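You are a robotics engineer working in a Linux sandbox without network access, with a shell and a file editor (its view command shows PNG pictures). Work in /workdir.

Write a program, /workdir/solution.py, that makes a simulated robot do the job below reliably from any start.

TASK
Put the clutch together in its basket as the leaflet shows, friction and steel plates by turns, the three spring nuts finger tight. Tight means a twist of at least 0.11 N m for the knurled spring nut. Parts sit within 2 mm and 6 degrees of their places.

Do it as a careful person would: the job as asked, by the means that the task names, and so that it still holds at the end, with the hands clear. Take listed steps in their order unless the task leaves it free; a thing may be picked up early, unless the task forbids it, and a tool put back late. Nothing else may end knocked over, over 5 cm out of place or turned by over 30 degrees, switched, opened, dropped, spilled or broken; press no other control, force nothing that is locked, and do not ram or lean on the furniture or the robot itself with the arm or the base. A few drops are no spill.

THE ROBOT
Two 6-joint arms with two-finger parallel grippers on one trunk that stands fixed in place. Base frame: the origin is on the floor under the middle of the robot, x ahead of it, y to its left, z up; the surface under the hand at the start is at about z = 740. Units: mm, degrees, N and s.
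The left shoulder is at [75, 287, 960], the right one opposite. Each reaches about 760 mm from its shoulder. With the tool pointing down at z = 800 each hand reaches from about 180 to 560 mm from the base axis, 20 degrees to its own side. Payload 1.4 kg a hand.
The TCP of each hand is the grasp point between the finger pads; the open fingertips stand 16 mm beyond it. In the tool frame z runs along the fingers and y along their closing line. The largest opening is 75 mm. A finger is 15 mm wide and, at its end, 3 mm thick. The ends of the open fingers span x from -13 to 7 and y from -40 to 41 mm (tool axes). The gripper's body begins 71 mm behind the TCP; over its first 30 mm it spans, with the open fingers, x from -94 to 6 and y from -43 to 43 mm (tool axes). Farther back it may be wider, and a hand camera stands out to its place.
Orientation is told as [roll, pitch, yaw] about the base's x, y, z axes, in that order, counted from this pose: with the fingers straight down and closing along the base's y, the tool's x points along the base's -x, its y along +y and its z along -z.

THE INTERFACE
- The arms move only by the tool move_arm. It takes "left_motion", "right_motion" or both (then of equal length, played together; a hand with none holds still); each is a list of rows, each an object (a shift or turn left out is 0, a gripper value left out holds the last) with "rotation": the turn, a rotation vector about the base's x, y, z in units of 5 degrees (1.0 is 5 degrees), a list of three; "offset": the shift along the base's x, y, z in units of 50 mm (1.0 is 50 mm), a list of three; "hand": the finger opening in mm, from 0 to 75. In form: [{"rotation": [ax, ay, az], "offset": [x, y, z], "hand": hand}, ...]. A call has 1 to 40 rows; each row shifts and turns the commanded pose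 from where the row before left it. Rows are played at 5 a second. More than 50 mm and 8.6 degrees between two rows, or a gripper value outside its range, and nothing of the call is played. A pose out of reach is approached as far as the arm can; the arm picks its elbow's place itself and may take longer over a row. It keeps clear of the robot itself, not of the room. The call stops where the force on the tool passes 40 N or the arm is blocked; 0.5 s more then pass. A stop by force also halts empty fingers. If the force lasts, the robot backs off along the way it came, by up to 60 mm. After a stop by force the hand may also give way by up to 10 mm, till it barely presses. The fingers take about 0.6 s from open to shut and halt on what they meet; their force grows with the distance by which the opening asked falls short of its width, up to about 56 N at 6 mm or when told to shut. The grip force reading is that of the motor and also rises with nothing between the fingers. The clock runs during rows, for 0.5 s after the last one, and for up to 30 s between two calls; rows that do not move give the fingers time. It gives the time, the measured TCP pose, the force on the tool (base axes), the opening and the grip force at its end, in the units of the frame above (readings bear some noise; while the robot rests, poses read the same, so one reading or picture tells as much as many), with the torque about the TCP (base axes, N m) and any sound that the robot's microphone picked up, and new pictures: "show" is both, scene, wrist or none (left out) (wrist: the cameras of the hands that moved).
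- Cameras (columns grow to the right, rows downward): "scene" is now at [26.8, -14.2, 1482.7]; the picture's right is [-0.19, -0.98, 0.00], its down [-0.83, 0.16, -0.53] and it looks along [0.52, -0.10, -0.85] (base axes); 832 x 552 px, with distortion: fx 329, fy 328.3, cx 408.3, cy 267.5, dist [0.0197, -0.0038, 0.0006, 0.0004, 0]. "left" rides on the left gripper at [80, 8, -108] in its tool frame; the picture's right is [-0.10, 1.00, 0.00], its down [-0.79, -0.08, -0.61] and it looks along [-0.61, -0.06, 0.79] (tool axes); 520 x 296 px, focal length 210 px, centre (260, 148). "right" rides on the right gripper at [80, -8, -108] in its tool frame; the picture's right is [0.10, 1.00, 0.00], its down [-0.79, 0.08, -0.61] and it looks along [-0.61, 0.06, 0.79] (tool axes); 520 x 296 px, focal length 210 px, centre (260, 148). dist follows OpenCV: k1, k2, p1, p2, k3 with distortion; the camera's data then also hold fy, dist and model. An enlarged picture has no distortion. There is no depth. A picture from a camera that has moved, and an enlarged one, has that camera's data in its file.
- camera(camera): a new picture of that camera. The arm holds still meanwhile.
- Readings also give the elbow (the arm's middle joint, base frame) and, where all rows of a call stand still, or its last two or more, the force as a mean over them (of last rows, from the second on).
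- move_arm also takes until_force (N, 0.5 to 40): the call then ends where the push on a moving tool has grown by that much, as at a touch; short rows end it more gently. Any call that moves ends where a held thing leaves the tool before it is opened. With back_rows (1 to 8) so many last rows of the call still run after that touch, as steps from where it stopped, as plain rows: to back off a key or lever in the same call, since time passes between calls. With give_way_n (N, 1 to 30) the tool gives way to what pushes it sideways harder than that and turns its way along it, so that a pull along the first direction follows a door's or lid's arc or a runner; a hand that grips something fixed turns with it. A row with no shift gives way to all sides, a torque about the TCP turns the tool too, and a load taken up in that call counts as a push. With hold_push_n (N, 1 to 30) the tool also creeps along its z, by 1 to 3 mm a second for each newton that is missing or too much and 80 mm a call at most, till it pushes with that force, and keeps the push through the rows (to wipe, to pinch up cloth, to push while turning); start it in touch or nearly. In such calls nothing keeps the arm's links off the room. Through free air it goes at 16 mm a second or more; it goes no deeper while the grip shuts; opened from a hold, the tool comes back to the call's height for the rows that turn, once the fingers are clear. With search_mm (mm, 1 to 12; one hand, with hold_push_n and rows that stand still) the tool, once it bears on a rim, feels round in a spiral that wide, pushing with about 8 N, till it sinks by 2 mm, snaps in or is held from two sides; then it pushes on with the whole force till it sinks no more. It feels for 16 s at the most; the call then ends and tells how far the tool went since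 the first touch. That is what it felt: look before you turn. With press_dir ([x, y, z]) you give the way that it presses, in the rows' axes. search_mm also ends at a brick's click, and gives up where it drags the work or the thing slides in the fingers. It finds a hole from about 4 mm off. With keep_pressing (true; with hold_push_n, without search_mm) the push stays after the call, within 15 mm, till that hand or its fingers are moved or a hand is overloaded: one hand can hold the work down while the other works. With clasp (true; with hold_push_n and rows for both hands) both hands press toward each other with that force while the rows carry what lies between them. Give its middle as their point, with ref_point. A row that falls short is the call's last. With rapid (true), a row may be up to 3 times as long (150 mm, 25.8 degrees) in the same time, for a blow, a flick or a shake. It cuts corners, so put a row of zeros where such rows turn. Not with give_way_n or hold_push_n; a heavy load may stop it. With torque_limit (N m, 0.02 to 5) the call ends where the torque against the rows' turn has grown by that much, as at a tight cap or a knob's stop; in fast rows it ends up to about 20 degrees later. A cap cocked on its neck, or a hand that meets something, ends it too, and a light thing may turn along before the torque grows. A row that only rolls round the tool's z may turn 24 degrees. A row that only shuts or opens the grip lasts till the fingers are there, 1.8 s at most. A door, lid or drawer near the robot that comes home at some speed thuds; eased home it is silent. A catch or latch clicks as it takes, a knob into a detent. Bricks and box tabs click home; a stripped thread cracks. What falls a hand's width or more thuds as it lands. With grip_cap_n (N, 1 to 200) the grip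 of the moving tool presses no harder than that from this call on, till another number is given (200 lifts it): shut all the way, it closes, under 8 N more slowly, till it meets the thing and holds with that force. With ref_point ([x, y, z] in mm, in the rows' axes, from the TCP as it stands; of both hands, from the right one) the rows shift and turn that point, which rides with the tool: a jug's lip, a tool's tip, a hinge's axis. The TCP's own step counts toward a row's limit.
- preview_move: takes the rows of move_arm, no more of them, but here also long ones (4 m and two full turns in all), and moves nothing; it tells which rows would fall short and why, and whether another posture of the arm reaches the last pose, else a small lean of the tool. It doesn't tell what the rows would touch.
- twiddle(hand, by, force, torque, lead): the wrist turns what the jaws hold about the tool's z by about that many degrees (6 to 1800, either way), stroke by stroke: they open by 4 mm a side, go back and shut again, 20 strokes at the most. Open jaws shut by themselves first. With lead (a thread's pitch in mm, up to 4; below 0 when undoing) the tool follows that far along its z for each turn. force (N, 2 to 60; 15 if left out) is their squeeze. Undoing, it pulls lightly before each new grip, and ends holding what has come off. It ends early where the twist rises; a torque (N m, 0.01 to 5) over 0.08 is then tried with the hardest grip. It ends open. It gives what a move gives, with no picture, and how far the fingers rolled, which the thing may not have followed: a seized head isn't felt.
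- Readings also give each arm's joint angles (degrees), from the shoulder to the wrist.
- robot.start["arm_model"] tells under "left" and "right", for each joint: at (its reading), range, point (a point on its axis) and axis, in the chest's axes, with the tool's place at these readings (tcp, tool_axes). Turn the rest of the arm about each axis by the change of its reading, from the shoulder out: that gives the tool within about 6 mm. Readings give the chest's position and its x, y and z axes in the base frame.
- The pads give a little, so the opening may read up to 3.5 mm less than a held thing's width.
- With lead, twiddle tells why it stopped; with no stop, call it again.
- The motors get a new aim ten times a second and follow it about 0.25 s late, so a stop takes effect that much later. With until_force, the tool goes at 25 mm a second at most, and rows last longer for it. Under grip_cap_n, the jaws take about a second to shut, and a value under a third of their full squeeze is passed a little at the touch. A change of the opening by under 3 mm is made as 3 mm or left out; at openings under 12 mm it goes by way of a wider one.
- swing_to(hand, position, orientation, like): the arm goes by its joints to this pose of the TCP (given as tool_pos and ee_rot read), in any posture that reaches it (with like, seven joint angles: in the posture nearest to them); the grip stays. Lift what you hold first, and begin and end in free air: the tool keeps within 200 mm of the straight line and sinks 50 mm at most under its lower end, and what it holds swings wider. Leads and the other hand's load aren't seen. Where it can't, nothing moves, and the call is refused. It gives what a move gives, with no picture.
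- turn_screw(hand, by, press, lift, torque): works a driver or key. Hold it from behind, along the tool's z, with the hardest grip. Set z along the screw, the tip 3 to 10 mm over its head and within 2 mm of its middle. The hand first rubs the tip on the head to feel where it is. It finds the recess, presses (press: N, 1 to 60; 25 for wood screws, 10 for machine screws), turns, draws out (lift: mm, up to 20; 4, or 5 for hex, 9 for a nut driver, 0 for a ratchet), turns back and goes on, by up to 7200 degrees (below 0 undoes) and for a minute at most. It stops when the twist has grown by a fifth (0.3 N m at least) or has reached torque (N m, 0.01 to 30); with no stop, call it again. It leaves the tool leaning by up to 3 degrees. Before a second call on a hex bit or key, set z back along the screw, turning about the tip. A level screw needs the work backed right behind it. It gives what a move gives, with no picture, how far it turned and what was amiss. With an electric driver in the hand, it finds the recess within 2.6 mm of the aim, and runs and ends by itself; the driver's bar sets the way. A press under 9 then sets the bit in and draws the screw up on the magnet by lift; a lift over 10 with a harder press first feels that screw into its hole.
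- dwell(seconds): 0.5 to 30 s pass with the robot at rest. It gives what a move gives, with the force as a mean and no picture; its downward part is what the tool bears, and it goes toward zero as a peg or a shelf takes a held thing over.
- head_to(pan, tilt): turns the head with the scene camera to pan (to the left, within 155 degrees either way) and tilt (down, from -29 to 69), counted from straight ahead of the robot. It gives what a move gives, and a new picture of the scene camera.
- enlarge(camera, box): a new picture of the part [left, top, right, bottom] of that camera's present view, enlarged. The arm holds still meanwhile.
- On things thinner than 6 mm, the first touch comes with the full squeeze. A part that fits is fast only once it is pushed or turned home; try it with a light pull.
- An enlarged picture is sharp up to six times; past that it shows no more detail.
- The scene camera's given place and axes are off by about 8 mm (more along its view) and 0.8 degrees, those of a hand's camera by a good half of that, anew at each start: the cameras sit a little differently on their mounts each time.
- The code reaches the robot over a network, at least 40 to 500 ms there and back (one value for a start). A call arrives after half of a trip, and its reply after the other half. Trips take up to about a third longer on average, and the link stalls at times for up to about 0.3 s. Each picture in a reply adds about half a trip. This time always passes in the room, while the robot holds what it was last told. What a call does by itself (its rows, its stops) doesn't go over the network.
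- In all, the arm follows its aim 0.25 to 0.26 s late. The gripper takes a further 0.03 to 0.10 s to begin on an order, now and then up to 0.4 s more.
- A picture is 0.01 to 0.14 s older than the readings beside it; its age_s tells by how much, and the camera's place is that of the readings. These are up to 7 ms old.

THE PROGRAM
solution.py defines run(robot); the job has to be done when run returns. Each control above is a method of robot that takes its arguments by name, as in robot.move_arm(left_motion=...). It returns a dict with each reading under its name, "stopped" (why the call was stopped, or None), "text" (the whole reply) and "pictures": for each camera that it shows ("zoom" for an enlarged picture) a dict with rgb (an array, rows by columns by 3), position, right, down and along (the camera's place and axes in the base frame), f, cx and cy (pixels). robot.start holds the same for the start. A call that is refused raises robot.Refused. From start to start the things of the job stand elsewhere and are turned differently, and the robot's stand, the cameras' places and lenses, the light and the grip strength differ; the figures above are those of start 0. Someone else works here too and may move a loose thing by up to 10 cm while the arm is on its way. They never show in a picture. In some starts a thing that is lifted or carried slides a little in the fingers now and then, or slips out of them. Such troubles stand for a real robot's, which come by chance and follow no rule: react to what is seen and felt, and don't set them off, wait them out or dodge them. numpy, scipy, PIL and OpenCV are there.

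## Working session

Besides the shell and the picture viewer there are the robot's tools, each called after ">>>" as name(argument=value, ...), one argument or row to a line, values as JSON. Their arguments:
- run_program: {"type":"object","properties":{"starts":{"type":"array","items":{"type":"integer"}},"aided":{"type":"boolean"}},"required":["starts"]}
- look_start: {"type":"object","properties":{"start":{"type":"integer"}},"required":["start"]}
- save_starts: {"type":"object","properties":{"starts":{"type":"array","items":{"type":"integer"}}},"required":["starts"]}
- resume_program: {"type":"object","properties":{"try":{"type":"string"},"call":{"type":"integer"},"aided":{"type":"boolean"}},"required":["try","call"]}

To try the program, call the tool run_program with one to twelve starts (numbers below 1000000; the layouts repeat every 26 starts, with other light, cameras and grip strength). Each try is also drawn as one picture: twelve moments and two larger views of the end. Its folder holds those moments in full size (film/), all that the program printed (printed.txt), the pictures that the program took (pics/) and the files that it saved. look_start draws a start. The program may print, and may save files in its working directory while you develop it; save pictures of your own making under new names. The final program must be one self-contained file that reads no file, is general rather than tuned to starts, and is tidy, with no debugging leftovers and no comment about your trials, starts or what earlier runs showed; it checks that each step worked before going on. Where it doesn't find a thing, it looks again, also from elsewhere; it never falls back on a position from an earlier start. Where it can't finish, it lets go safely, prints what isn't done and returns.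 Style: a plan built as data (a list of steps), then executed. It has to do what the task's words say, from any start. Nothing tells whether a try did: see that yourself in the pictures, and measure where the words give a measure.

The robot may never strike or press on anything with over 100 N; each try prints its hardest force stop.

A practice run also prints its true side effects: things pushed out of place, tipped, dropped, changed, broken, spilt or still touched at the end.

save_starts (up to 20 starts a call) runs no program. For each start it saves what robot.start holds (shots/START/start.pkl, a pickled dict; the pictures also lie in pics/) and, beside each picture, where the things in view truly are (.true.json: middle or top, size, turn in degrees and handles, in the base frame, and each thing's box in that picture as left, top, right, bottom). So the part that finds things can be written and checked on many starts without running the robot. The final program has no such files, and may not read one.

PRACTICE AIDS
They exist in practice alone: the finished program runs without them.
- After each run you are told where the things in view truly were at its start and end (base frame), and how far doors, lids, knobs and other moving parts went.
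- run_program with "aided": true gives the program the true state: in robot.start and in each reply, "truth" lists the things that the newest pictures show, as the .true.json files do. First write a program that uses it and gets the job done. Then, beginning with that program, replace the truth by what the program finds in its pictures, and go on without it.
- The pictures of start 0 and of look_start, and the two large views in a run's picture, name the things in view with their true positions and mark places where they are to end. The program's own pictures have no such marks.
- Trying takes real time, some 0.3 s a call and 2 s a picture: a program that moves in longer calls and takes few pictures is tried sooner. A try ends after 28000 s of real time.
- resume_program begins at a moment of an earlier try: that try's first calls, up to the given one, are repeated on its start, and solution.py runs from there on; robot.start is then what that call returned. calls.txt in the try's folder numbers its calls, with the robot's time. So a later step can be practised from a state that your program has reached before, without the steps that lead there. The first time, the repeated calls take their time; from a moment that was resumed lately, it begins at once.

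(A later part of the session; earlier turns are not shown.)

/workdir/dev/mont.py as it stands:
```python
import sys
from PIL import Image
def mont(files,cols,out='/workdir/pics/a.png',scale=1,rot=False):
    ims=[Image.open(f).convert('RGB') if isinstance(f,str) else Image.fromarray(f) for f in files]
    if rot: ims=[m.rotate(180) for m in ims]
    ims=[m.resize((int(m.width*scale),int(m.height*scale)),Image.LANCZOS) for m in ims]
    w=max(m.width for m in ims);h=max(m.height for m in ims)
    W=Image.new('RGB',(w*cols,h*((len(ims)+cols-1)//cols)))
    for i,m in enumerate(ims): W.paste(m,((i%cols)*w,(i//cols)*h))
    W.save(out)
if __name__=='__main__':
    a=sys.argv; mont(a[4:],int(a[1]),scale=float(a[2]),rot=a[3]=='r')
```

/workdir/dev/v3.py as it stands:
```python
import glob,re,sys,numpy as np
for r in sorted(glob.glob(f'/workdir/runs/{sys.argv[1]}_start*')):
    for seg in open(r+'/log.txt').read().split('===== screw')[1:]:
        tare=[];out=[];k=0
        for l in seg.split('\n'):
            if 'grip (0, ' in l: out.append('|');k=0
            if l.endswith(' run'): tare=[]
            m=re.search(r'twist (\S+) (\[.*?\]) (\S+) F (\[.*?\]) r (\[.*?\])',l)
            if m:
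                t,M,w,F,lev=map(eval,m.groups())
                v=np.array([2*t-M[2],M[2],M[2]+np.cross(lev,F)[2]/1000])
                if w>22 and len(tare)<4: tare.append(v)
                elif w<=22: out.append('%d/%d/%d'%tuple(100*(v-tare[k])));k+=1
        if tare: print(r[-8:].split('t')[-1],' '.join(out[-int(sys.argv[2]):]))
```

>>> run_program(
  starts=[33,34,35,36,37,38,52,53,54,55,56,57],
)

```text
start 33: the program ran to its end; ended at 1740 s after 925 calls; force stops 0; side effects: none; picture: runs/034_start33/film.png
truly, at the start (base frame, mm): clutch hub middle [630.0, 155.0, 775.0], turned -90.0 degrees; friction plate middle [630.0, 305.0, 760.0], turned -90.0 degrees; steel clutch plate middle [630.0, -155.0, 759.0], turned -90.0 degrees; friction plate middle [465.0, 305.0, 760.0], turned -90.0 degrees; steel clutch plate middle [630.0, -305.0, 759.0], turned -90.0 degrees; friction plate middle [465.0, 155.0, 760.0], turned -90.0 degrees; pressure plate middle [454.0, -364.0, 759.0], turned 47.0 degrees; clutch spring middle [535.0, -106.0, 759.0], turned 31.0 degrees; clutch spring middle [473.0, -159.0, 759.0], turned -59.0 degrees; clutch spring middle [529.0, -234.0, 759.0], turned -155.0 degrees; knurled spring nut middle [413.0, -62.0, 755.0], turned -27.0 degrees; knurled spring nut middle [383.0, -141.0, 755.0], turned -67.0 degrees; knurled spring nut middle [385.0, -246.0, 755.0], turned -114.0 degrees; clutch parts board middle [545.0, 0.0, 749.0], turned -90.0 degrees; clutch basket middle [615.0, 0.0, 778.0], turned -90.0 degrees
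truly, at the end (base frame, mm): clutch hub middle [615.0, -1.0, 811.0], turned -90.0 degrees; friction plate middle [615.0, -1.0, 791.0], turned -151.0 degrees; friction plate middle [615.0, 0.0, 796.0], turned -151.0 degrees; steel clutch plate middle [615.0, 0.0, 793.0], turned -31.0 degrees; friction plate middle [615.0, 0.0, 801.0], turned -151.0 degrees; pressure plate middle [615.0, 0.0, 813.0], turned 150.0 degrees; clutch spring middle [604.0, 19.0, 817.0], turned 42.0 degrees; clutch spring middle [637.0, 0.0, 817.0], turned -58.0 degrees; clutch spring middle [604.0, -20.0, 817.0], turned -132.0 degrees; knurled spring nut middle [638.0, -1.0, 834.0], turned -66.0 degrees; knurled spring nut middle [604.0, -20.0, 834.0], turned -112.0 degrees; knurled spring nut middle [604.0, 19.0, 834.0], turned -144.0 degrees
Done: find the basket
Done: calibrate the hands
Done: put in the hub
Done: put in friction plate 1
Done: put in steel plate 1
Done: put in friction plate 2
Done: put in steel plate 2
Done: put in friction plate 3
Done: put on the pressure plate
Done: put on spring 1
Done: put on spring 2
put on spring 3: the spring is not seen where it was
Done: put on spring 3
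Done: screw on nut 1
Done: screw on nut 2
Done: screw on nut 3
Done: withdraw and check

start 34: the program ran to its end; ended at 1724 s after 986 calls; force stops 0; side effects: none; picture: runs/034_start34/film.png
truly, at the start (base frame, mm): clutch hub middle [630.0, 155.0, 775.0], turned -90.0 degrees; friction plate middle [630.0, 305.0, 760.0], turned -90.0 degrees; steel clutch plate middle [630.0, -155.0, 759.0], turned -90.0 degrees; friction plate middle [465.0, 305.0, 760.0], turned -90.0 degrees; steel clutch plate middle [630.0, -305.0, 759.0], turned -90.0 degrees; friction plate middle [465.0, 155.0, 760.0], turned -90.0 degrees; pressure plate middle [464.0, -376.0, 759.0], turned 39.0 degrees; clutch spring middle [479.0, -46.0, 759.0], turned -90.0 degrees; clutch spring middle [492.0, -100.0, 759.0], turned 151.0 degrees; clutch spring middle [500.0, -190.0, 759.0], turned -90.0 degrees; knurled spring nut middle [435.0, -47.0, 755.0], turned -98.0 degrees; knurled spring nut middle [424.0, -139.0, 755.0], turned -93.0 degrees; knurled spring nut middle [400.0, -191.0, 755.0], turned 105.0 degrees; clutch parts board middle [545.0, 0.0, 749.0], turned -90.0 degrees; clutch basket middle [615.0, 0.0, 778.0], turned -90.0 degrees
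truly, at the end (base frame, mm): clutch hub middle [615.0, 0.0, 811.0], turned -91.0 degrees; friction plate middle [615.0, 0.0, 791.0], turned -151.0 degrees; friction plate middle [615.0, 0.0, 796.0], turned -150.0 degrees; steel clutch plate middle [615.0, -1.0, 793.0], turned -31.0 degrees; friction plate middle [615.0, 0.0, 801.0], turned -151.0 degrees; pressure plate middle [615.0, 0.0, 813.0], turned 30.0 degrees; clutch spring middle [604.0, 20.0, 817.0], turned -91.0 degrees; clutch spring middle [604.0, -19.0, 817.0], turned 149.0 degrees; clutch spring middle [637.0, 0.0, 817.0], turned -92.0 degrees; knurled spring nut middle [638.0, -1.0, 834.0], turned -130.0 degrees; knurled spring nut middle [604.0, -20.0, 834.0], turned -147.0 degrees; knurled spring nut middle [604.0, 19.0, 834.0], turned 67.0 degrees
Done: find the basket
Done: calibrate the hands
Done: put in the hub
put in friction plate 1: the friction plate has slid in the fingers
Done: put in friction plate 1
Done: put in steel plate 1
Done: put in friction plate 2
Done: put in steel plate 2
Done: put in friction plate 3
Done: put on the pressure plate
Done: put on spring 1
Done: put on spring 2
Done: put on spring 3
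Done: screw on nut 1
Done: screw on nut 2
Done: screw on nut 3
Done: withdraw and check

start 35: the program ran to its end; ended at 1712 s after 1105 calls; force stops 1, the hardest at 44 N; side effects: none; picture: runs/034_start35/film.png
truly, at the start (base frame, mm): clutch hub middle [688.0, 51.0, 775.0], turned 83.0 degrees; friction plate middle [630.0, 205.0, 760.0], turned -90.0 degrees; steel clutch plate middle [630.0, -255.0, 759.0], turned -90.0 degrees; friction plate middle [465.0, 205.0, 760.0], turned -90.0 degrees; steel clutch plate middle [630.0, -405.0, 759.0], turned -90.0 degrees; friction plate middle [465.0, 55.0, 760.0], turned -90.0 degrees; pressure plate middle [422.0, -431.0, 759.0], turned 3.0 degrees; clutch spring middle [500.0, -190.0, 759.0], turned -90.0 degrees; clutch spring middle [552.0, -236.0, 759.0], turned 155.0 degrees; clutch spring middle [543.0, -302.0, 759.0], turned -167.0 degrees; knurled spring nut middle [481.0, -152.0, 755.0], turned -77.0 degrees; knurled spring nut middle [422.0, -274.0, 755.0], turned -134.0 degrees; knurled spring nut middle [364.0, -287.0, 749.0], turned 86.0 degrees; clutch parts board middle [545.0, -100.0, 749.0], turned -90.0 degrees; clutch basket middle [615.0, -100.0, 778.0], turned -90.0 degrees
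truly, at the end (base frame, mm): clutch hub middle [615.0, -100.0, 811.0], turned 29.0 degrees; friction plate middle [615.0, -100.0, 801.0], turned -91.0 degrees; friction plate middle [615.0, -100.0, 791.0], turned -91.0 degrees; steel clutch plate middle [615.0, -100.0, 793.0], turned -32.0 degrees; friction plate middle [615.0, -100.0, 796.0], turned -91.0 degrees; pressure plate middle [615.0, -100.0, 813.0], turned 29.0 degrees; clutch spring middle [604.0, -81.0, 817.0], turned -76.0 degrees; clutch spring middle [603.0, -119.0, 817.0], turned -164.0 degrees; clutch spring middle [637.0, -101.0, 817.0], turned -139.0 degrees; knurled spring nut middle [604.0, -81.0, 834.0], turned -121.0 degrees; knurled spring nut middle [638.0, -101.0, 834.0], turned -129.0 degrees; knurled spring nut middle [604.0, -120.0, 834.0], turned 57.0 degrees
Done: find the basket
Done: calibrate the hands
Done: put in the hub
Done: put in friction plate 1
Done: put in steel plate 1
Done: put in friction plate 2
Done: put in steel plate 2
put in friction plate 3: the friction plate has slid in the fingers
Done: put in friction plate 3
Done: put on the pressure plate
Done: put on spring 1
Done: put on spring 2
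Done: put on spring 3
Done: screw on nut 1
Done: screw on nut 2
screw on nut 3: stopped in row 1 (right hand): the force on the tool passed its limit at 44 N (the readings are from after the stop); the commanded pose is now the measured one
screw on nut 3: the nut is not seen where it was
Done: screw on nut 3
Done: withdraw and check

start 36: the program ran to its end; ended at 2196 s after 1352 calls; force stops 0; side effects: none; picture: runs/034_start36/film.png
truly, at the start (base frame, mm): clutch hub middle [630.0, 55.0, 775.0], turned -90.0 degrees; friction plate middle [630.0, 205.0, 760.0], turned -90.0 degrees; steel clutch plate middle [630.0, -255.0, 759.0], turned -90.0 degrees; friction plate middle [465.0, 205.0, 760.0], turned -90.0 degrees; steel clutch plate middle [630.0, -405.0, 759.0], turned -90.0 degrees; friction plate middle [465.0, 55.0, 760.0], turned -90.0 degrees; pressure plate middle [462.0, -450.0, 759.0], turned -172.0 degrees; clutch spring middle [534.0, -198.0, 759.0], turned 14.0 degrees; clutch spring middle [527.0, -273.0, 759.0], turned 148.0 degrees; clutch spring middle [539.0, -323.0, 759.0], turned -90.0 degrees; knurled spring nut middle [493.0, -141.0, 755.0], turned 76.0 degrees; knurled spring nut middle [410.0, -222.0, 755.0], turned 100.0 degrees; knurled spring nut middle [382.0, -301.0, 755.0], turned -62.0 degrees; clutch parts board middle [545.0, -100.0, 749.0], turned -90.0 degrees; clutch basket middle [615.0, -100.0, 778.0], turned -90.0 degrees
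truly, at the end (base frame, mm): clutch hub middle [615.0, -101.0, 811.0], turned -91.0 degrees; friction plate middle [615.0, -100.0, 801.0], turned -150.0 degrees; friction plate middle [615.0, -100.0, 796.0], turned -150.0 degrees; steel clutch plate middle [615.0, -100.0, 793.0], turned -30.0 degrees; friction plate middle [615.0, -100.0, 791.0], turned -91.0 degrees; pressure plate middle [615.0, -100.0, 813.0], turned -90.0 degrees; clutch spring middle [603.0, -120.0, 817.0], turned 13.0 degrees; clutch spring middle [637.0, -100.0, 817.0], turned 177.0 degrees; clutch spring middle [604.0, -81.0, 817.0], turned -76.0 degrees; knurled spring nut middle [604.0, -81.0, 834.0], turned 21.0 degrees; knurled spring nut middle [637.0, -101.0, 834.0], turned 37.0 degrees; knurled spring nut middle [603.0, -120.0, 834.0], turned -125.0 degrees
Done: find the basket
Done: calibrate the hands
put in the hub: the right hand does not get to where it should
Done: put in the hub
Done: put in friction plate 1
Done: put in steel plate 1
Done: put in friction plate 2
put in steel plate 2: the basket is not seen where it was
Done: put in steel plate 2
put in friction plate 3: the friction plate has slid in the fingers
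Done: put in friction plate 3
Done: put on the pressure plate
Done: put on spring 1
Done: put on spring 2
put on spring 3: the spring does not go in
put on spring 3: the spring is not seen where it was
Done: put on spring 3
Done: screw on nut 1
Done: screw on nut 2
Done: screw on nut 3
Done: withdraw and check

start 37: the program ran to its end; ended at 1757 s after 917 calls; force stops 0; side effects: none; picture: runs/034_start37/film.png
truly, at the start (base frame, mm): clutch hub middle [719.0, 196.0, 774.0], turned 89.0 degrees; friction plate middle [630.0, 355.0, 760.0], turned -90.0 degrees; steel clutch plate middle [630.0, -105.0, 759.0], turned -90.0 degrees; friction plate middle [465.0, 355.0, 760.0], turned -90.0 degrees; steel clutch plate middle [630.0, -255.0, 759.0], turned -90.0 degrees; friction plate middle [465.0, 205.0, 760.0], turned -90.0 degrees; pressure plate middle [430.0, -231.0, 759.0], turned 92.0 degrees; clutch spring middle [488.0, 17.0, 759.0], turned -25.0 degrees; clutch spring middle [540.0, -83.0, 759.0], turned -78.0 degrees; clutch spring middle [461.0, -113.0, 759.0], turned -17.0 degrees; knurled spring nut middle [440.0, -40.0, 755.0], turned -90.0 degrees; knurled spring nut middle [398.0, -63.0, 755.0], turned 121.0 degrees; knurled spring nut middle [384.0, -142.0, 755.0], turned 18.0 degrees; clutch parts board middle [545.0, 50.0, 749.0], turned -90.0 degrees; clutch basket middle [615.0, 50.0, 778.0], turned -90.0 degrees
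truly, at the end (base frame, mm): clutch hub middle [615.0, 50.0, 811.0], turned 29.0 degrees; friction plate middle [615.0, 50.0, 791.0], turned -151.0 degrees; friction plate middle [615.0, 50.0, 801.0], turned -91.0 degrees; steel clutch plate middle [615.0, 50.0, 793.0], turned -31.0 degrees; friction plate middle [615.0, 50.0, 796.0], turned -91.0 degrees; pressure plate middle [615.0, 50.0, 813.0], turned 149.0 degrees; clutch spring middle [603.0, 70.0, 817.0], turned -24.0 degrees; clutch spring middle [603.0, 31.0, 817.0], turned -80.0 degrees; clutch spring middle [637.0, 50.0, 817.0], turned -3.0 degrees; knurled spring nut middle [637.0, 49.0, 834.0], turned -124.0 degrees; knurled spring nut middle [604.0, 69.0, 834.0], turned 72.0 degrees; knurled spring nut middle [603.0, 30.0, 834.0], turned -17.0 degrees
Done: find the basket
Done: calibrate the hands
Done: put in the hub
Done: put in friction plate 1
Done: put in steel plate 1
Done: put in friction plate 2
Done: put in steel plate 2
Done: put in friction plate 3
Done: put on the pressure plate
Done: put on spring 1
Done: put on spring 2
Done: put on spring 3
Done: screw on nut 1
Done: screw on nut 2
Done: screw on nut 3
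Done: withdraw and check

start 38: the program ran to its end; ended at 1474 s after 868 calls; force stops 0; side effects: none; picture: runs/034_start38/film.png
truly, at the start (base frame, mm): clutch hub middle [646.0, 158.0, 775.0], turned -163.0 degrees; friction plate middle [580.0, 305.0, 760.0], turned -90.0 degrees; steel clutch plate middle [580.0, -155.0, 759.0], turned -90.0 degrees; friction plate middle [415.0, 305.0, 760.0], turned -90.0 degrees; steel clutch plate middle [580.0, -305.0, 759.0], turned -90.0 degrees; friction plate middle [415.0, 155.0, 760.0], turned -90.0 degrees; pressure plate middle [387.0, -327.0, 759.0], turned -18.0 degrees; clutch spring middle [448.0, -38.0, 759.0], turned -161.0 degrees; clutch spring middle [495.0, -110.0, 759.0], turned 45.0 degrees; clutch spring middle [451.0, -206.0, 759.0], turned -107.0 degrees; knurled spring nut middle [397.0, -19.0, 755.0], turned -134.0 degrees; knurled spring nut middle [321.0, -139.0, 751.0], turned 111.0 degrees; knurled spring nut middle [358.0, -186.0, 755.0], turned -73.0 degrees; clutch parts board middle [495.0, 0.0, 749.0], turned -90.0 degrees; clutch basket middle [565.0, 0.0, 778.0], turned -90.0 degrees
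truly, at the end (base frame, mm): clutch hub middle [565.0, -1.0, 811.0], turned 149.0 degrees; friction plate middle [565.0, 0.0, 791.0], turned -151.0 degrees; steel clutch plate middle [565.0, -1.0, 799.0], turned -30.0 degrees; friction plate middle [565.0, 0.0, 796.0], turned -151.0 degrees; steel clutch plate middle [565.0, -1.0, 793.0], turned -30.0 degrees; friction plate middle [565.0, 0.0, 801.0], turned -91.0 degrees; pressure plate middle [565.0, 0.0, 813.0], turned 29.0 degrees; clutch spring middle [554.0, 19.0, 817.0], turned -165.0 degrees; clutch spring middle [587.0, -1.0, 817.0], turned 59.0 degrees; clutch spring middle [554.0, -20.0, 817.0], turned -91.0 degrees; knurled spring nut middle [554.0, 19.0, 834.0], turned -177.0 degrees; knurled spring nut middle [554.0, -20.0, 834.0], turned 155.0 degrees; knurled spring nut middle [588.0, -1.0, 834.0], turned -87.0 degrees
Done: find the basket
Done: calibrate the hands
Done: put in the hub
Done: put in friction plate 1
Done: put in steel plate 1
Done: put in friction plate 2
Done: put in steel plate 2
Done: put in friction plate 3
Done: put on the pressure plate
Done: put on spring 1
Done: put on spring 2
Done: put on spring 3
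Done: screw on nut 1
Done: screw on nut 2
Done: screw on nut 3
Done: withdraw and check

start 52: the program ran to its end; ended at 1495 s after 884 calls; force stops 0; side effects: none; picture: runs/034_start52/film.png
truly, at the start (base frame, mm): clutch hub middle [619.0, 114.0, 775.0], turned 101.0 degrees; friction plate middle [580.0, 255.0, 760.0], turned -90.0 degrees; steel clutch plate middle [580.0, -205.0, 759.0], turned -90.0 degrees; friction plate middle [415.0, 255.0, 760.0], turned -90.0 degrees; steel clutch plate middle [580.0, -355.0, 759.0], turned -90.0 degrees; friction plate middle [415.0, 105.0, 760.0], turned -90.0 degrees; pressure plate middle [353.0, -403.0, 759.0], turned -170.0 degrees; clutch spring middle [420.0, -109.0, 759.0], turned 171.0 degrees; clutch spring middle [441.0, -174.0, 759.0], turned -63.0 degrees; clutch spring middle [489.0, -236.0, 759.0], turned -149.0 degrees; knurled spring nut middle [352.0, -96.0, 755.0], turned 162.0 degrees; knurled spring nut middle [360.0, -204.0, 755.0], turned -100.0 degrees; knurled spring nut middle [335.0, -296.0, 755.0], turned -109.0 degrees; clutch parts board middle [495.0, -50.0, 749.0], turned -90.0 degrees; clutch basket middle [565.0, -50.0, 778.0], turned -90.0 degrees
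truly, at the end (base frame, mm): clutch hub middle [565.0, -51.0, 811.0], turned 29.0 degrees; friction plate middle [565.0, -50.0, 791.0], turned -151.0 degrees; steel clutch plate middle [565.0, -51.0, 799.0], turned -30.0 degrees; friction plate middle [565.0, -50.0, 796.0], turned -151.0 degrees; steel clutch plate middle [565.0, -50.0, 793.0], turned -30.0 degrees; friction plate middle [565.0, -50.0, 801.0], turned -91.0 degrees; pressure plate middle [565.0, -50.0, 813.0], turned -90.0 degrees; clutch spring middle [588.0, -50.0, 817.0], turned 179.0 degrees; clutch spring middle [553.0, -69.0, 817.0], turned -62.0 degrees; clutch spring middle [554.0, -31.0, 817.0], turned -139.0 degrees; knurled spring nut middle [554.0, -70.0, 834.0], turned 86.0 degrees; knurled spring nut middle [554.0, -31.0, 834.0], turned -139.0 degrees; knurled spring nut middle [588.0, -51.0, 834.0], turned -117.0 degrees
Done: find the basket
Done: calibrate the hands
Done: put in the hub
Done: put in friction plate 1
Done: put in steel plate 1
put in friction plate 2: stopped in row 5 (left hand): the held thing left the tool; the commanded pose is now the measured one
Done: put in friction plate 2
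Done: put in steel plate 2
Done: put in friction plate 3
Done: put on the pressure plate
Done: put on spring 1
Done: put on spring 2
Done: put on spring 3
Done: screw on nut 1
Done: screw on nut 2
Done: screw on nut 3
Done: withdraw and check

start 53: the program ran to its end; ended at 1743 s after 961 calls; force stops 0; side effects: none; picture: runs/034_start53/film.png
truly, at the start (base frame, mm): clutch hub middle [704.0, 169.0, 775.0], turned 11.0 degrees; friction plate middle [630.0, 305.0, 760.0], turned -90.0 degrees; steel clutch plate middle [630.0, -155.0, 759.0], turned -90.0 degrees; friction plate middle [465.0, 305.0, 760.0], turned -90.0 degrees; steel clutch plate middle [630.0, -305.0, 759.0], turned -90.0 degrees; friction plate middle [465.0, 155.0, 760.0], turned -90.0 degrees; pressure plate middle [404.0, -379.0, 759.0], turned 54.0 degrees; clutch spring middle [500.0, -90.0, 759.0], turned -90.0 degrees; clutch spring middle [537.0, -129.0, 759.0], turned -13.0 degrees; clutch spring middle [480.0, -190.0, 759.0], turned -172.0 degrees; knurled spring nut middle [405.0, -78.0, 755.0], turned -132.0 degrees; knurled spring nut middle [440.0, -116.0, 755.0], turned -94.0 degrees; knurled spring nut middle [424.0, -207.0, 755.0], turned 6.0 degrees; clutch parts board middle [545.0, 0.0, 749.0], turned -90.0 degrees; clutch basket middle [615.0, 0.0, 778.0], turned -90.0 degrees
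truly, at the end (base frame, mm): clutch hub middle [616.0, 0.0, 811.0], turned 30.0 degrees; friction plate middle [615.0, 0.0, 801.0], turned -90.0 degrees; friction plate middle [615.0, -1.0, 791.0], turned -150.0 degrees; steel clutch plate middle [615.0, 0.0, 793.0], turned -30.0 degrees; friction plate middle [615.0, 0.0, 796.0], turned -150.0 degrees; pressure plate middle [615.0, 0.0, 813.0], turned 150.0 degrees; clutch spring middle [604.0, 20.0, 817.0], turned -71.0 degrees; clutch spring middle [638.0, 1.0, 817.0], turned 91.0 degrees; clutch spring middle [604.0, -19.0, 817.0], turned -156.0 degrees; knurled spring nut middle [604.0, 19.0, 834.0], turned 172.0 degrees; knurled spring nut middle [638.0, 0.0, 834.0], turned -131.0 degrees; knurled spring nut middle [604.0, -20.0, 834.0], turned -41.0 degrees
Done: find the basket
Done: calibrate the hands
Done: put in the hub
put in friction plate 1: stopped in row 5 (left hand): the held thing left the tool; the commanded pose is now the measured one
put in friction plate 1: the friction plate has slid in the fingers
Done: put in friction plate 1
Done: put in steel plate 1
Done: put in friction plate 2
Done: put in steel plate 2
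Done: put in friction plate 3
Done: put on the pressure plate
Done: put on spring 1
Done: put on spring 2
Done: put on spring 3
Done: screw on nut 1
Done: screw on nut 2
Done: screw on nut 3
Done: withdraw and check

start 54: the program ran to its end; ended at 2022 s after 912 calls; force stops 0; side effects: none; picture: runs/034_start54/film.png
truly, at the start (base frame, mm): clutch hub middle [671.0, 175.0, 773.0], turned 93.0 degrees; friction plate middle [580.0, 305.0, 760.0], turned -90.0 degrees; steel clutch plate middle [580.0, -155.0, 759.0], turned -90.0 degrees; friction plate middle [415.0, 305.0, 760.0], turned -90.0 degrees; steel clutch plate middle [580.0, -305.0, 759.0], turned -90.0 degrees; friction plate middle [415.0, 155.0, 760.0], turned -90.0 degrees; pressure plate middle [417.0, -378.0, 759.0], turned 120.0 degrees; clutch spring middle [450.0, -90.0, 759.0], turned -90.0 degrees; clutch spring middle [450.0, -140.0, 759.0], turned -90.0 degrees; clutch spring middle [485.0, -174.0, 759.0], turned 25.0 degrees; knurled spring nut middle [372.0, -72.0, 755.0], turned -179.0 degrees; knurled spring nut middle [418.0, -156.0, 755.0], turned -68.0 degrees; knurled spring nut middle [311.0, -209.0, 746.0], turned 27.0 degrees; clutch parts board middle [495.0, 0.0, 749.0], turned -90.0 degrees; clutch basket middle [565.0, 0.0, 778.0], turned -90.0 degrees
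truly, at the end (base frame, mm): clutch hub middle [565.0, -1.0, 811.0], turned 29.0 degrees; friction plate middle [565.0, -1.0, 791.0], turned -151.0 degrees; steel clutch plate middle [565.0, -1.0, 799.0], turned -30.0 degrees; friction plate middle [565.0, 0.0, 796.0], turned -150.0 degrees; steel clutch plate middle [565.0, 0.0, 793.0], turned -30.0 degrees; friction plate middle [565.0, -1.0, 801.0], turned -151.0 degrees; pressure plate middle [565.0, 0.0, 813.0], turned 150.0 degrees; clutch spring middle [587.0, 0.0, 817.0], turned -76.0 degrees; clutch spring middle [553.0, 19.0, 817.0], turned -92.0 degrees; clutch spring middle [553.0, -19.0, 817.0], turned 55.0 degrees; knurled spring nut middle [554.0, 19.0, 834.0], turned 125.0 degrees; knurled spring nut middle [553.0, -20.0, 834.0], turned -119.0 degrees; knurled spring nut middle [588.0, -1.0, 834.0], turned 1.0 degrees
Done: find the basket
Done: calibrate the hands
Done: put in the hub
Done: put in friction plate 1
Done: put in steel plate 1
Done: put in friction plate 2
Done: put in steel plate 2
put in friction plate 3: the friction plate has slid in the fingers
Done: put in friction plate 3
Done: put on the pressure plate
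Done: put on spring 1
Done: put on spring 2
Done: put on spring 3
Done: screw on nut 1
Done: screw on nut 2
Done: screw on nut 3
Done: withdraw and check

start 55: the program ran to its end; ended at 1758 s after 935 calls; force stops 0; side effects: none; picture: runs/034_start55/film.png
truly, at the start (base frame, mm): clutch hub middle [600.0, 57.0, 775.0], turned 73.0 degrees; friction plate middle [530.0, 205.0, 760.0], turned -90.0 degrees; steel clutch plate middle [530.0, -255.0, 759.0], turned -90.0 degrees; friction plate middle [365.0, 205.0, 760.0], turned -90.0 degrees; steel clutch plate middle [530.0, -405.0, 759.0], turned -90.0 degrees; friction plate middle [365.0, 55.0, 760.0], turned -90.0 degrees; pressure plate middle [316.0, -392.0, 759.0], turned 11.0 degrees; clutch spring middle [415.0, -176.0, 759.0], turned 77.0 degrees; clutch spring middle [449.0, -233.0, 759.0], turned 26.0 degrees; clutch spring middle [408.0, -301.0, 759.0], turned -123.0 degrees; knurled spring nut middle [312.0, -193.0, 755.0], turned 170.0 degrees; knurled spring nut middle [355.0, -228.0, 755.0], turned 88.0 degrees; knurled spring nut middle [365.0, -298.0, 755.0], turned -4.0 degrees; clutch parts board middle [445.0, -100.0, 749.0], turned -90.0 degrees; clutch basket middle [515.0, -100.0, 778.0], turned -90.0 degrees
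truly, at the end (base frame, mm): clutch hub middle [515.0, -100.0, 811.0], turned 29.0 degrees; friction plate middle [515.0, -100.0, 791.0], turned -151.0 degrees; steel clutch plate middle [515.0, -100.0, 799.0], turned -30.0 degrees; friction plate middle [515.0, -100.0, 796.0], turned -151.0 degrees; steel clutch plate middle [515.0, -100.0, 793.0], turned -30.0 degrees; friction plate middle [515.0, -100.0, 801.0], turned -91.0 degrees; pressure plate middle [515.0, -101.0, 813.0], turned 30.0 degrees; clutch spring middle [504.0, -81.0, 817.0], turned 104.0 degrees; clutch spring middle [537.0, -101.0, 817.0], turned 97.0 degrees; clutch spring middle [503.0, -120.0, 817.0], turned -79.0 degrees; knurled spring nut middle [538.0, -101.0, 834.0], turned 142.0 degrees; knurled spring nut middle [504.0, -81.0, 834.0], turned 16.0 degrees; knurled spring nut middle [504.0, -120.0, 834.0], turned -36.0 degrees
Done: find the basket
Done: calibrate the hands
Done: put in the hub
put in friction plate 1: the friction plate has slid in the fingers
Done: put in friction plate 1
Done: put in steel plate 1
Done: put in friction plate 2
Done: put in steel plate 2
Done: put in friction plate 3
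Done: put on the pressure plate
put on spring 1: the spring is not seen where it was
Done: put on spring 1
Done: put on spring 2
Done: put on spring 3
Done: screw on nut 1
Done: screw on nut 2
Done: screw on nut 3
Done: withdraw and check

start 56: the program ran to its end; ended at 1545 s after 810 calls; force stops 0; side effects: none; picture: runs/034_start56/film.png
truly, at the start (base frame, mm): clutch hub middle [580.0, 55.0, 775.0], turned -90.0 degrees; friction plate middle [580.0, 205.0, 760.0], turned -90.0 degrees; steel clutch plate middle [580.0, -255.0, 759.0], turned -90.0 degrees; friction plate middle [415.0, 205.0, 760.0], turned -90.0 degrees; steel clutch plate middle [580.0, -405.0, 759.0], turned -90.0 degrees; friction plate middle [415.0, 55.0, 760.0], turned -90.0 degrees; pressure plate middle [382.0, -440.0, 759.0], turned -172.0 degrees; clutch spring middle [450.0, -190.0, 759.0], turned -90.0 degrees; clutch spring middle [488.0, -225.0, 759.0], turned -79.0 degrees; clutch spring middle [453.0, -277.0, 759.0], turned 37.0 degrees; knurled spring nut middle [428.0, -152.0, 755.0], turned -176.0 degrees; knurled spring nut middle [411.0, -255.0, 755.0], turned 87.0 degrees; knurled spring nut middle [343.0, -313.0, 755.0], turned 14.0 degrees; clutch parts board middle [495.0, -100.0, 749.0], turned -90.0 degrees; clutch basket middle [565.0, -100.0, 778.0], turned -90.0 degrees
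truly, at the end (base frame, mm): clutch hub middle [565.0, -101.0, 811.0], turned -91.0 degrees; friction plate middle [565.0, -101.0, 791.0], turned -151.0 degrees; steel clutch plate middle [565.0, -100.0, 799.0], turned -31.0 degrees; friction plate middle [565.0, -100.0, 796.0], turned -151.0 degrees; steel clutch plate middle [565.0, -101.0, 793.0], turned -31.0 degrees; friction plate middle [565.0, -100.0, 801.0], turned -151.0 degrees; pressure plate middle [565.0, -101.0, 813.0], turned -91.0 degrees; clutch spring middle [587.0, -101.0, 817.0], turned -62.0 degrees; clutch spring middle [554.0, -81.0, 817.0], turned -49.0 degrees; clutch spring middle [553.0, -120.0, 817.0], turned 5.0 degrees; knurled spring nut middle [554.0, -81.0, 834.0], turned 95.0 degrees; knurled spring nut middle [554.0, -120.0, 834.0], turned 36.0 degrees; knurled spring nut middle [588.0, -101.0, 834.0], turned -5.0 degrees
Done: find the basket
Done: calibrate the hands
Done: put in the hub
Done: put in friction plate 1
Done: put in steel plate 1
Done: put in friction plate 2
Done: put in steel plate 2
Done: put in friction plate 3
Done: put on the pressure plate
Done: put on spring 1
Done: put on spring 2
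Done: put on spring 3
Done: screw on nut 1
Done: screw on nut 2
Done: screw on nut 3
Done: withdraw and check

start 57: the program ran to its end; ended at 1823 s after 915 calls; force stops 0; side effects: none; picture: runs/034_start57/film.png
truly, at the start (base frame, mm): clutch hub middle [580.0, 155.0, 775.0], turned -90.0 degrees; friction plate middle [580.0, 305.0, 760.0], turned -90.0 degrees; steel clutch plate middle [580.0, -155.0, 759.0], turned -90.0 degrees; friction plate middle [415.0, 305.0, 760.0], turned -90.0 degrees; steel clutch plate middle [580.0, -305.0, 759.0], turned -90.0 degrees; friction plate middle [415.0, 155.0, 760.0], turned -90.0 degrees; pressure plate middle [354.0, -305.0, 759.0], turned 109.0 degrees; clutch spring middle [427.0, -59.0, 759.0], turned 168.0 degrees; clutch spring middle [480.0, -149.0, 759.0], turned 141.0 degrees; clutch spring middle [460.0, -267.0, 759.0], turned 50.0 degrees; knurled spring nut middle [391.0, -41.0, 755.0], turned -126.0 degrees; knurled spring nut middle [380.0, -156.0, 755.0], turned 102.0 degrees; knurled spring nut middle [354.0, -210.0, 755.0], turned -174.0 degrees; clutch parts board middle [495.0, 0.0, 749.0], turned -90.0 degrees; clutch basket middle [565.0, 0.0, 778.0], turned -90.0 degrees
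truly, at the end (base frame, mm): clutch hub middle [565.0, -1.0, 811.0], turned -90.0 degrees; friction plate middle [565.0, 0.0, 791.0], turned -151.0 degrees; steel clutch plate middle [565.0, -1.0, 799.0], turned -29.0 degrees; friction plate middle [565.0, 0.0, 796.0], turned -151.0 degrees; steel clutch plate middle [565.0, 0.0, 793.0], turned -30.0 degrees; friction plate middle [565.0, 0.0, 801.0], turned -91.0 degrees; pressure plate middle [564.0, -1.0, 813.0], turned 151.0 degrees; clutch spring middle [587.0, 0.0, 817.0], turned -168.0 degrees; clutch spring middle [553.0, 18.0, 817.0], turned 156.0 degrees; clutch spring middle [553.0, -20.0, 817.0], turned 92.0 degrees; knurled spring nut middle [554.0, -20.0, 834.0], turned -176.0 degrees; knurled spring nut middle [554.0, 19.0, 834.0], turned 79.0 degrees; knurled spring nut middle [587.0, -1.0, 834.0], turned -151.0 degrees
Done: find the basket
Done: calibrate the hands
Done: put in the hub
Done: put in friction plate 1
Done: put in steel plate 1
Done: put in friction plate 2
Done: put in steel plate 2
Done: put in friction plate 3
Done: put on the pressure plate
Done: put on spring 1
Done: put on spring 2
Done: put on spring 3
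Done: screw on nut 1
Done: screw on nut 2
Done: screw on nut 3
Done: withdraw and check
```

```bash
cd /workdir && cp -r src dev/src_034 && python dev/v3.py 034 12 | cut -c1-170; grep -h SOUND runs/034_start*/log.txt | cut -c1-150 | sed 's/^ *[0-9]* c[0-9]* *//' | sort | uniq -c | sort -rn | head; grep -B25 -A25 'STOPPED' runs/034_start35/log.txt | cut -c1-180
```

```text
33 | 16/10/11 18/9/8 21/12/13 31/15/17 | 19/18/19 28/21/21
33 | 11/7/1 13/3/3 10/21/24 22/6/9 | 40/20/15 | 29/26/21
33 | 19/13/11 25/30/30 | 29/26/23
34 | 17/9/9 15/21/21 27/17/18 | 9/12/13 30/33/34
34 | 1/3/2 -1/-4/-5 3/8/9 12/7/5 | 18/20/20 16/16/15 32/37/38 | 46/38/39
34 | 7/-2/-3 6/1/0 14/7/10 21/18/20 | 37/18/16 | 37/17/13
35 4/5/1 -4/0/0 8/0/2 | 10/7/2 3/4/0 0/7/11 14/7/11 | 28/21/16 | 21/22/17
35 -2/7/9 | 6/9/8 3/16/14 14/12/13 14/13/14 | 18/17/16 23/13/10 36/45/49 | 27/24/23
35 -2/1/0 0/-3/-1 4/4/8 | 12/0/0 1/4/2 12/9/11 17/21/25 | 23/25/24 | 41/22/21
36 | 17/15/17 13/15/15 19/10/8 24/18/27 | 21/17/20 29/31/34
36 | 10/18/17 12/0/1 27/24/24 | 32/22/22
36 | 20/10/11 33/30/32 | 39/41/44
37 13/6/4 7/15/15 20/6/5 28/8/6 | 19/11/9 11/15/14 24/10/11 29/14/11 | 12/2/0 25/36/35
37 | 9/6/4 26/28/27 | 20/17/15 12/7/6 26/12/13 21/0/1 | 26/24/23 | 25/22/22
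37 4/1/3 6/3/5 | 5/3/2 3/5/3 3/0/1 6/13/18 | 17/5/4 26/18/17 | 29/15/14
38 | 10/13/16 16/21/22 16/-7/-7 20/17/18 | 22/26/28 | 20/24/27
38 | 13/14/11 29/16/15 | 21/36/34
38 -3/4/5 | 4/7/6 3/6/5 6/8/10 2/-3/-3 | 5/10/10 10/10/9 21/30/33 | 34/34/33
52 | 20/10/11 16/14/13 25/23/24 | 28/18/19
52 | 14/20/19 20/12/11 13/5/6 25/18/11 | 37/33/31
52 | 4/0/0 9/0/-1 17/10/12 14/17/22 | 23/18/15 | 26/30/27
53 7/3/3 0/6/8 | 10/6/9 16/17/15 13/17/19 10/14/15 | 16/3/6 25/22/21 | 28/12/15
53 7/0/-1 4/-3/-4 5/6/8 7/-6/-4 | 7/-1/-3 8/5/3 13/13/15 21/19/24 | 22/3/0 28/26/24
53 7/0/-1 -3/9/9 -2/1/5 -1/-1/-1 | 5/0/-1 11/9/8 25/12/15 25/28/37 | 12/17/15 27/28/27
54 6/3/3 13/-1/-2 6/0/-4 | 18/19/19 16/19/19 14/10/9 20/10/8 | 29/33/35 | 33/27/30
54 | 22/8/4 23/11/11 32/29/29 | 51/30/28
54 | 29/32/38 | 31/34/37
55 2/5/4 | 6/2/1 1/10/10 8/13/15 2/10/12 | 12/9/8 8/22/21 24/24/26 | 25/19/20
55 1/1/2 4/-4/-3 | 6/-1/-3 4/3/3 12/10/11 12/12/11 | 19/21/19 | 29/9/8 39/34/33
55 5/0/0 | 6/0/-1 9/-3/-4 6/-1/0 8/3/4 | 16/6/6 28/9/7 29/20/21 | 35/19/19
56 | 16/6/7 19/-3/-4 26/32/35 | 28/22/22
56 | -4/0/-3 3/0/-1 4/1/3 5/3/5 | 4/0/-3 18/7/6 18/4/5 24/31/30 | 26/19/16
56 | 14/13/12 21/22/23 | 24/20/20
57 | 26/19/18 | 24/17/16
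57 | 21/17/11 34/27/24 | 19/15/10 25/24/22
57 | -1/-1/-3 5/0/-3 8/-4/-4 1/4/7 | 9/7/4 15/10/9 21/10/11 19/24/21 | 32/23/19
  1352 c902   lay_down right [(405.1 -274.7 758.9 | -61.8 lean 90.0) (405.8 -286.4 758.9 | 68.2 lean 90.0) (410.6 -274.4 758.9 | -111.8 lean 90.0) (411.3 -286.1 758.9 | 118.2 lean 
  1361 c908    feel [-0.2  0.5 -8.3  0.2 -0.1  0.7] (1.5, 0.0, 0.0, 14)
  1364 c909    let_go right fingers(0.0 0.0 749.6 | 0.0 lean 0.0)
  1366 c911     grip (22.0,) 21.4 0.0
  1368 c912  relay -> True
  1368 c912  take_stock screw on nut 3
  1372 c914   survey None . .
  1372 c916    best of 13 nut 0.61 (410.9 -287.6 758.6 | 118.3 lean 90.0) 1.5s
  1372 c916    fit 351 z 0.2 0.0s nut 0.61 n128 [-0.3 -0.2  0.1  0.   1.   1.4]
  1372 c916   STOCK nut(410.9 -287.6 758.6 | 118.3 lean 90.0) 0.61
  1372 c916  take Move(6.5 nut(410.9 -287.6 758.6 | 118.3 lean 90.0) right tilt 50 open 30 gc 3.8)
  1379 c919   fit 352 z 2.1 0.1s nut 0.60 n129 [-1.  -2.2 -1.5 -0.1 -0.3  0.3]
  1380 c921   fit 353 z 1.2 0.1s nut 0.44 n127 [-0.2 -0.6 -0.7  0.4  0.   0.1]
  1380 c921   fit 354 z 2.4 0.1s nut 0.52 n128 [-0.  -0.3 -5.3  2.6  0.2  0.3]
  1382 c924   fit 355 z 1.2 0.1s nut 0.34 n127 [ 0.1  0.2 -1.   0.2  0.2 -0. ]
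  1382 c924   fit 356 z 2.0 0.1s nut 0.53 n128 [-0.6 -0.8  4.9  1.7  3.3 -0. ]
  1385 c928   fit 357 z 1.0 0.1s nut 0.36 n127 [ 0.  -0.7  0.5 -0.2 -0.3 -0.2]
  1385 c928   fit 358 z 2.2 0.1s nut 0.47 n128 [-1.2 -1.3  1.   2.9 -3.  -0.1]
  1388 c931   aligned fingers [ 0.7 -0.3  1.7 -0.2 -0.5 -0.4]
  1389 c933   fit 359 z 1.6 0.1s nut 0.33 n127 [ 0.9 -0.4  1.1 -0.8  0.4 -0. ]
  1389 c933   fit 360 z 2.6 0.1s nut 0.44 n127 [ 0.6 -1.1  4.5  3.   0.2  0.3]
  1393 c938   fit 361 z 2.7 0.1s nut 0.40 n129 [ 0.3 -1.3  1.7  1.1  1.   0.2]
  1393 c938   fit 362 z 1.5 0.1s nut 0.43 n128 [ 0.2 -1.3  2.1  1.6 -0.5  0.7]
  1396 c943   fit 363 z 1.4 0.1s nut 0.27 n128 [-0.2 -1.1  0.4 -0.6  0.9 -0.1]
  1396 c943   fit 364 z 2.7 0.1s nut 0.40 n129 [ 1.  -1.7  3.9  3.3 -1.6  0.2]
  1398 c944   STOPPED stopped in row 1 (right hand): the force on the tool passed its limit at 44 N (the readings are from after the stop); the commanded pose is now the measured o
  1398 c944   aligned fingers [12.9 -5.  25.7 -3.  -2.9 -4.1]
  1398 c944   !! take Mishap stopped in row 1 (right hand): the force on the tool passed its limit at 44 N (the readings are from after the stop); the commanded pose is now the mea
  1398 c944  clear
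  1399 c945   grip (35.6,) 35.4 0.0
  1401 c946  take_stock screw on nut 3
  1401 c946   survey right . [nut]
  1401 c948    best of 13 nut 0.56 (402.1 -287.1 758.9 | 28.2 lean 89.5) 1.4s
  1401 c948    fit 365 z 2.6 0.1s nut 0.56 n129 [-2.3 -1.  -0.4 -3.4  5.7 31.1]
  1408 c950   survey None . .
  1408 c951   STOCK nut(402.2 -287.4 758.6 | 28.3 lean 89.8) 0.56
  1408 c951  relay [nut(402.2 -287.4 758.6 | 28.3 lean 89.8)]
  1408 c951   take Move(2.6 nut(402.2 -287.4 758.6 | 28.3 lean 89.8) right tilt 82 open 30 gc 0.0)
  1412 c954    fit 366 z 1.4 0.1s nut 0.23 n128 [ 0.7 -0.   0.7 -0.6  0.3 -0.6]
  1412 c954    fit 367 z 2.1 0.1s nut 0.27 n128 [ 0.6 -0.3  7.8 -1.   0.5 -0.9]
  1412 c954    !! take Mishap the nut is not seen where it was
  1412 c954   !! relay Mishap the nut is not seen where it was
  1412 c954  clear
  1414 c955   grip (36.4,) 36.6 0.1
  1416 c956  take_stock screw on nut 3
  1416 c956   survey right . [nut]
  1416 c958    best of 13 nut 0.57 (407.8 -288.7 759.2 | 118.1 lean 90.1) 1.4s
  1416 c958    fit 368 z 0.6 0.1s nut 0.57 n130 [ 0.5 -0.3 -0.8 -0.1 -1.   1.6]
  1422 c960   survey None . .
  1422 c961   STOCK nut(407.8 -288.6 758.7 | 118.1 lean 90.1) 0.57
  1422 c961  take Move(7.3 nut(407.8 -288.6 758.7 | 118.1 lean 90.1) right tilt 54 open 30 gc 4.4)
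```

```bash
cd /workdir && python dev/mont.py 3 0.5 9 runs/034_start35/f{352,354,356,358,360,362,364,365,367}.jpg
```

```text
(no output)
```

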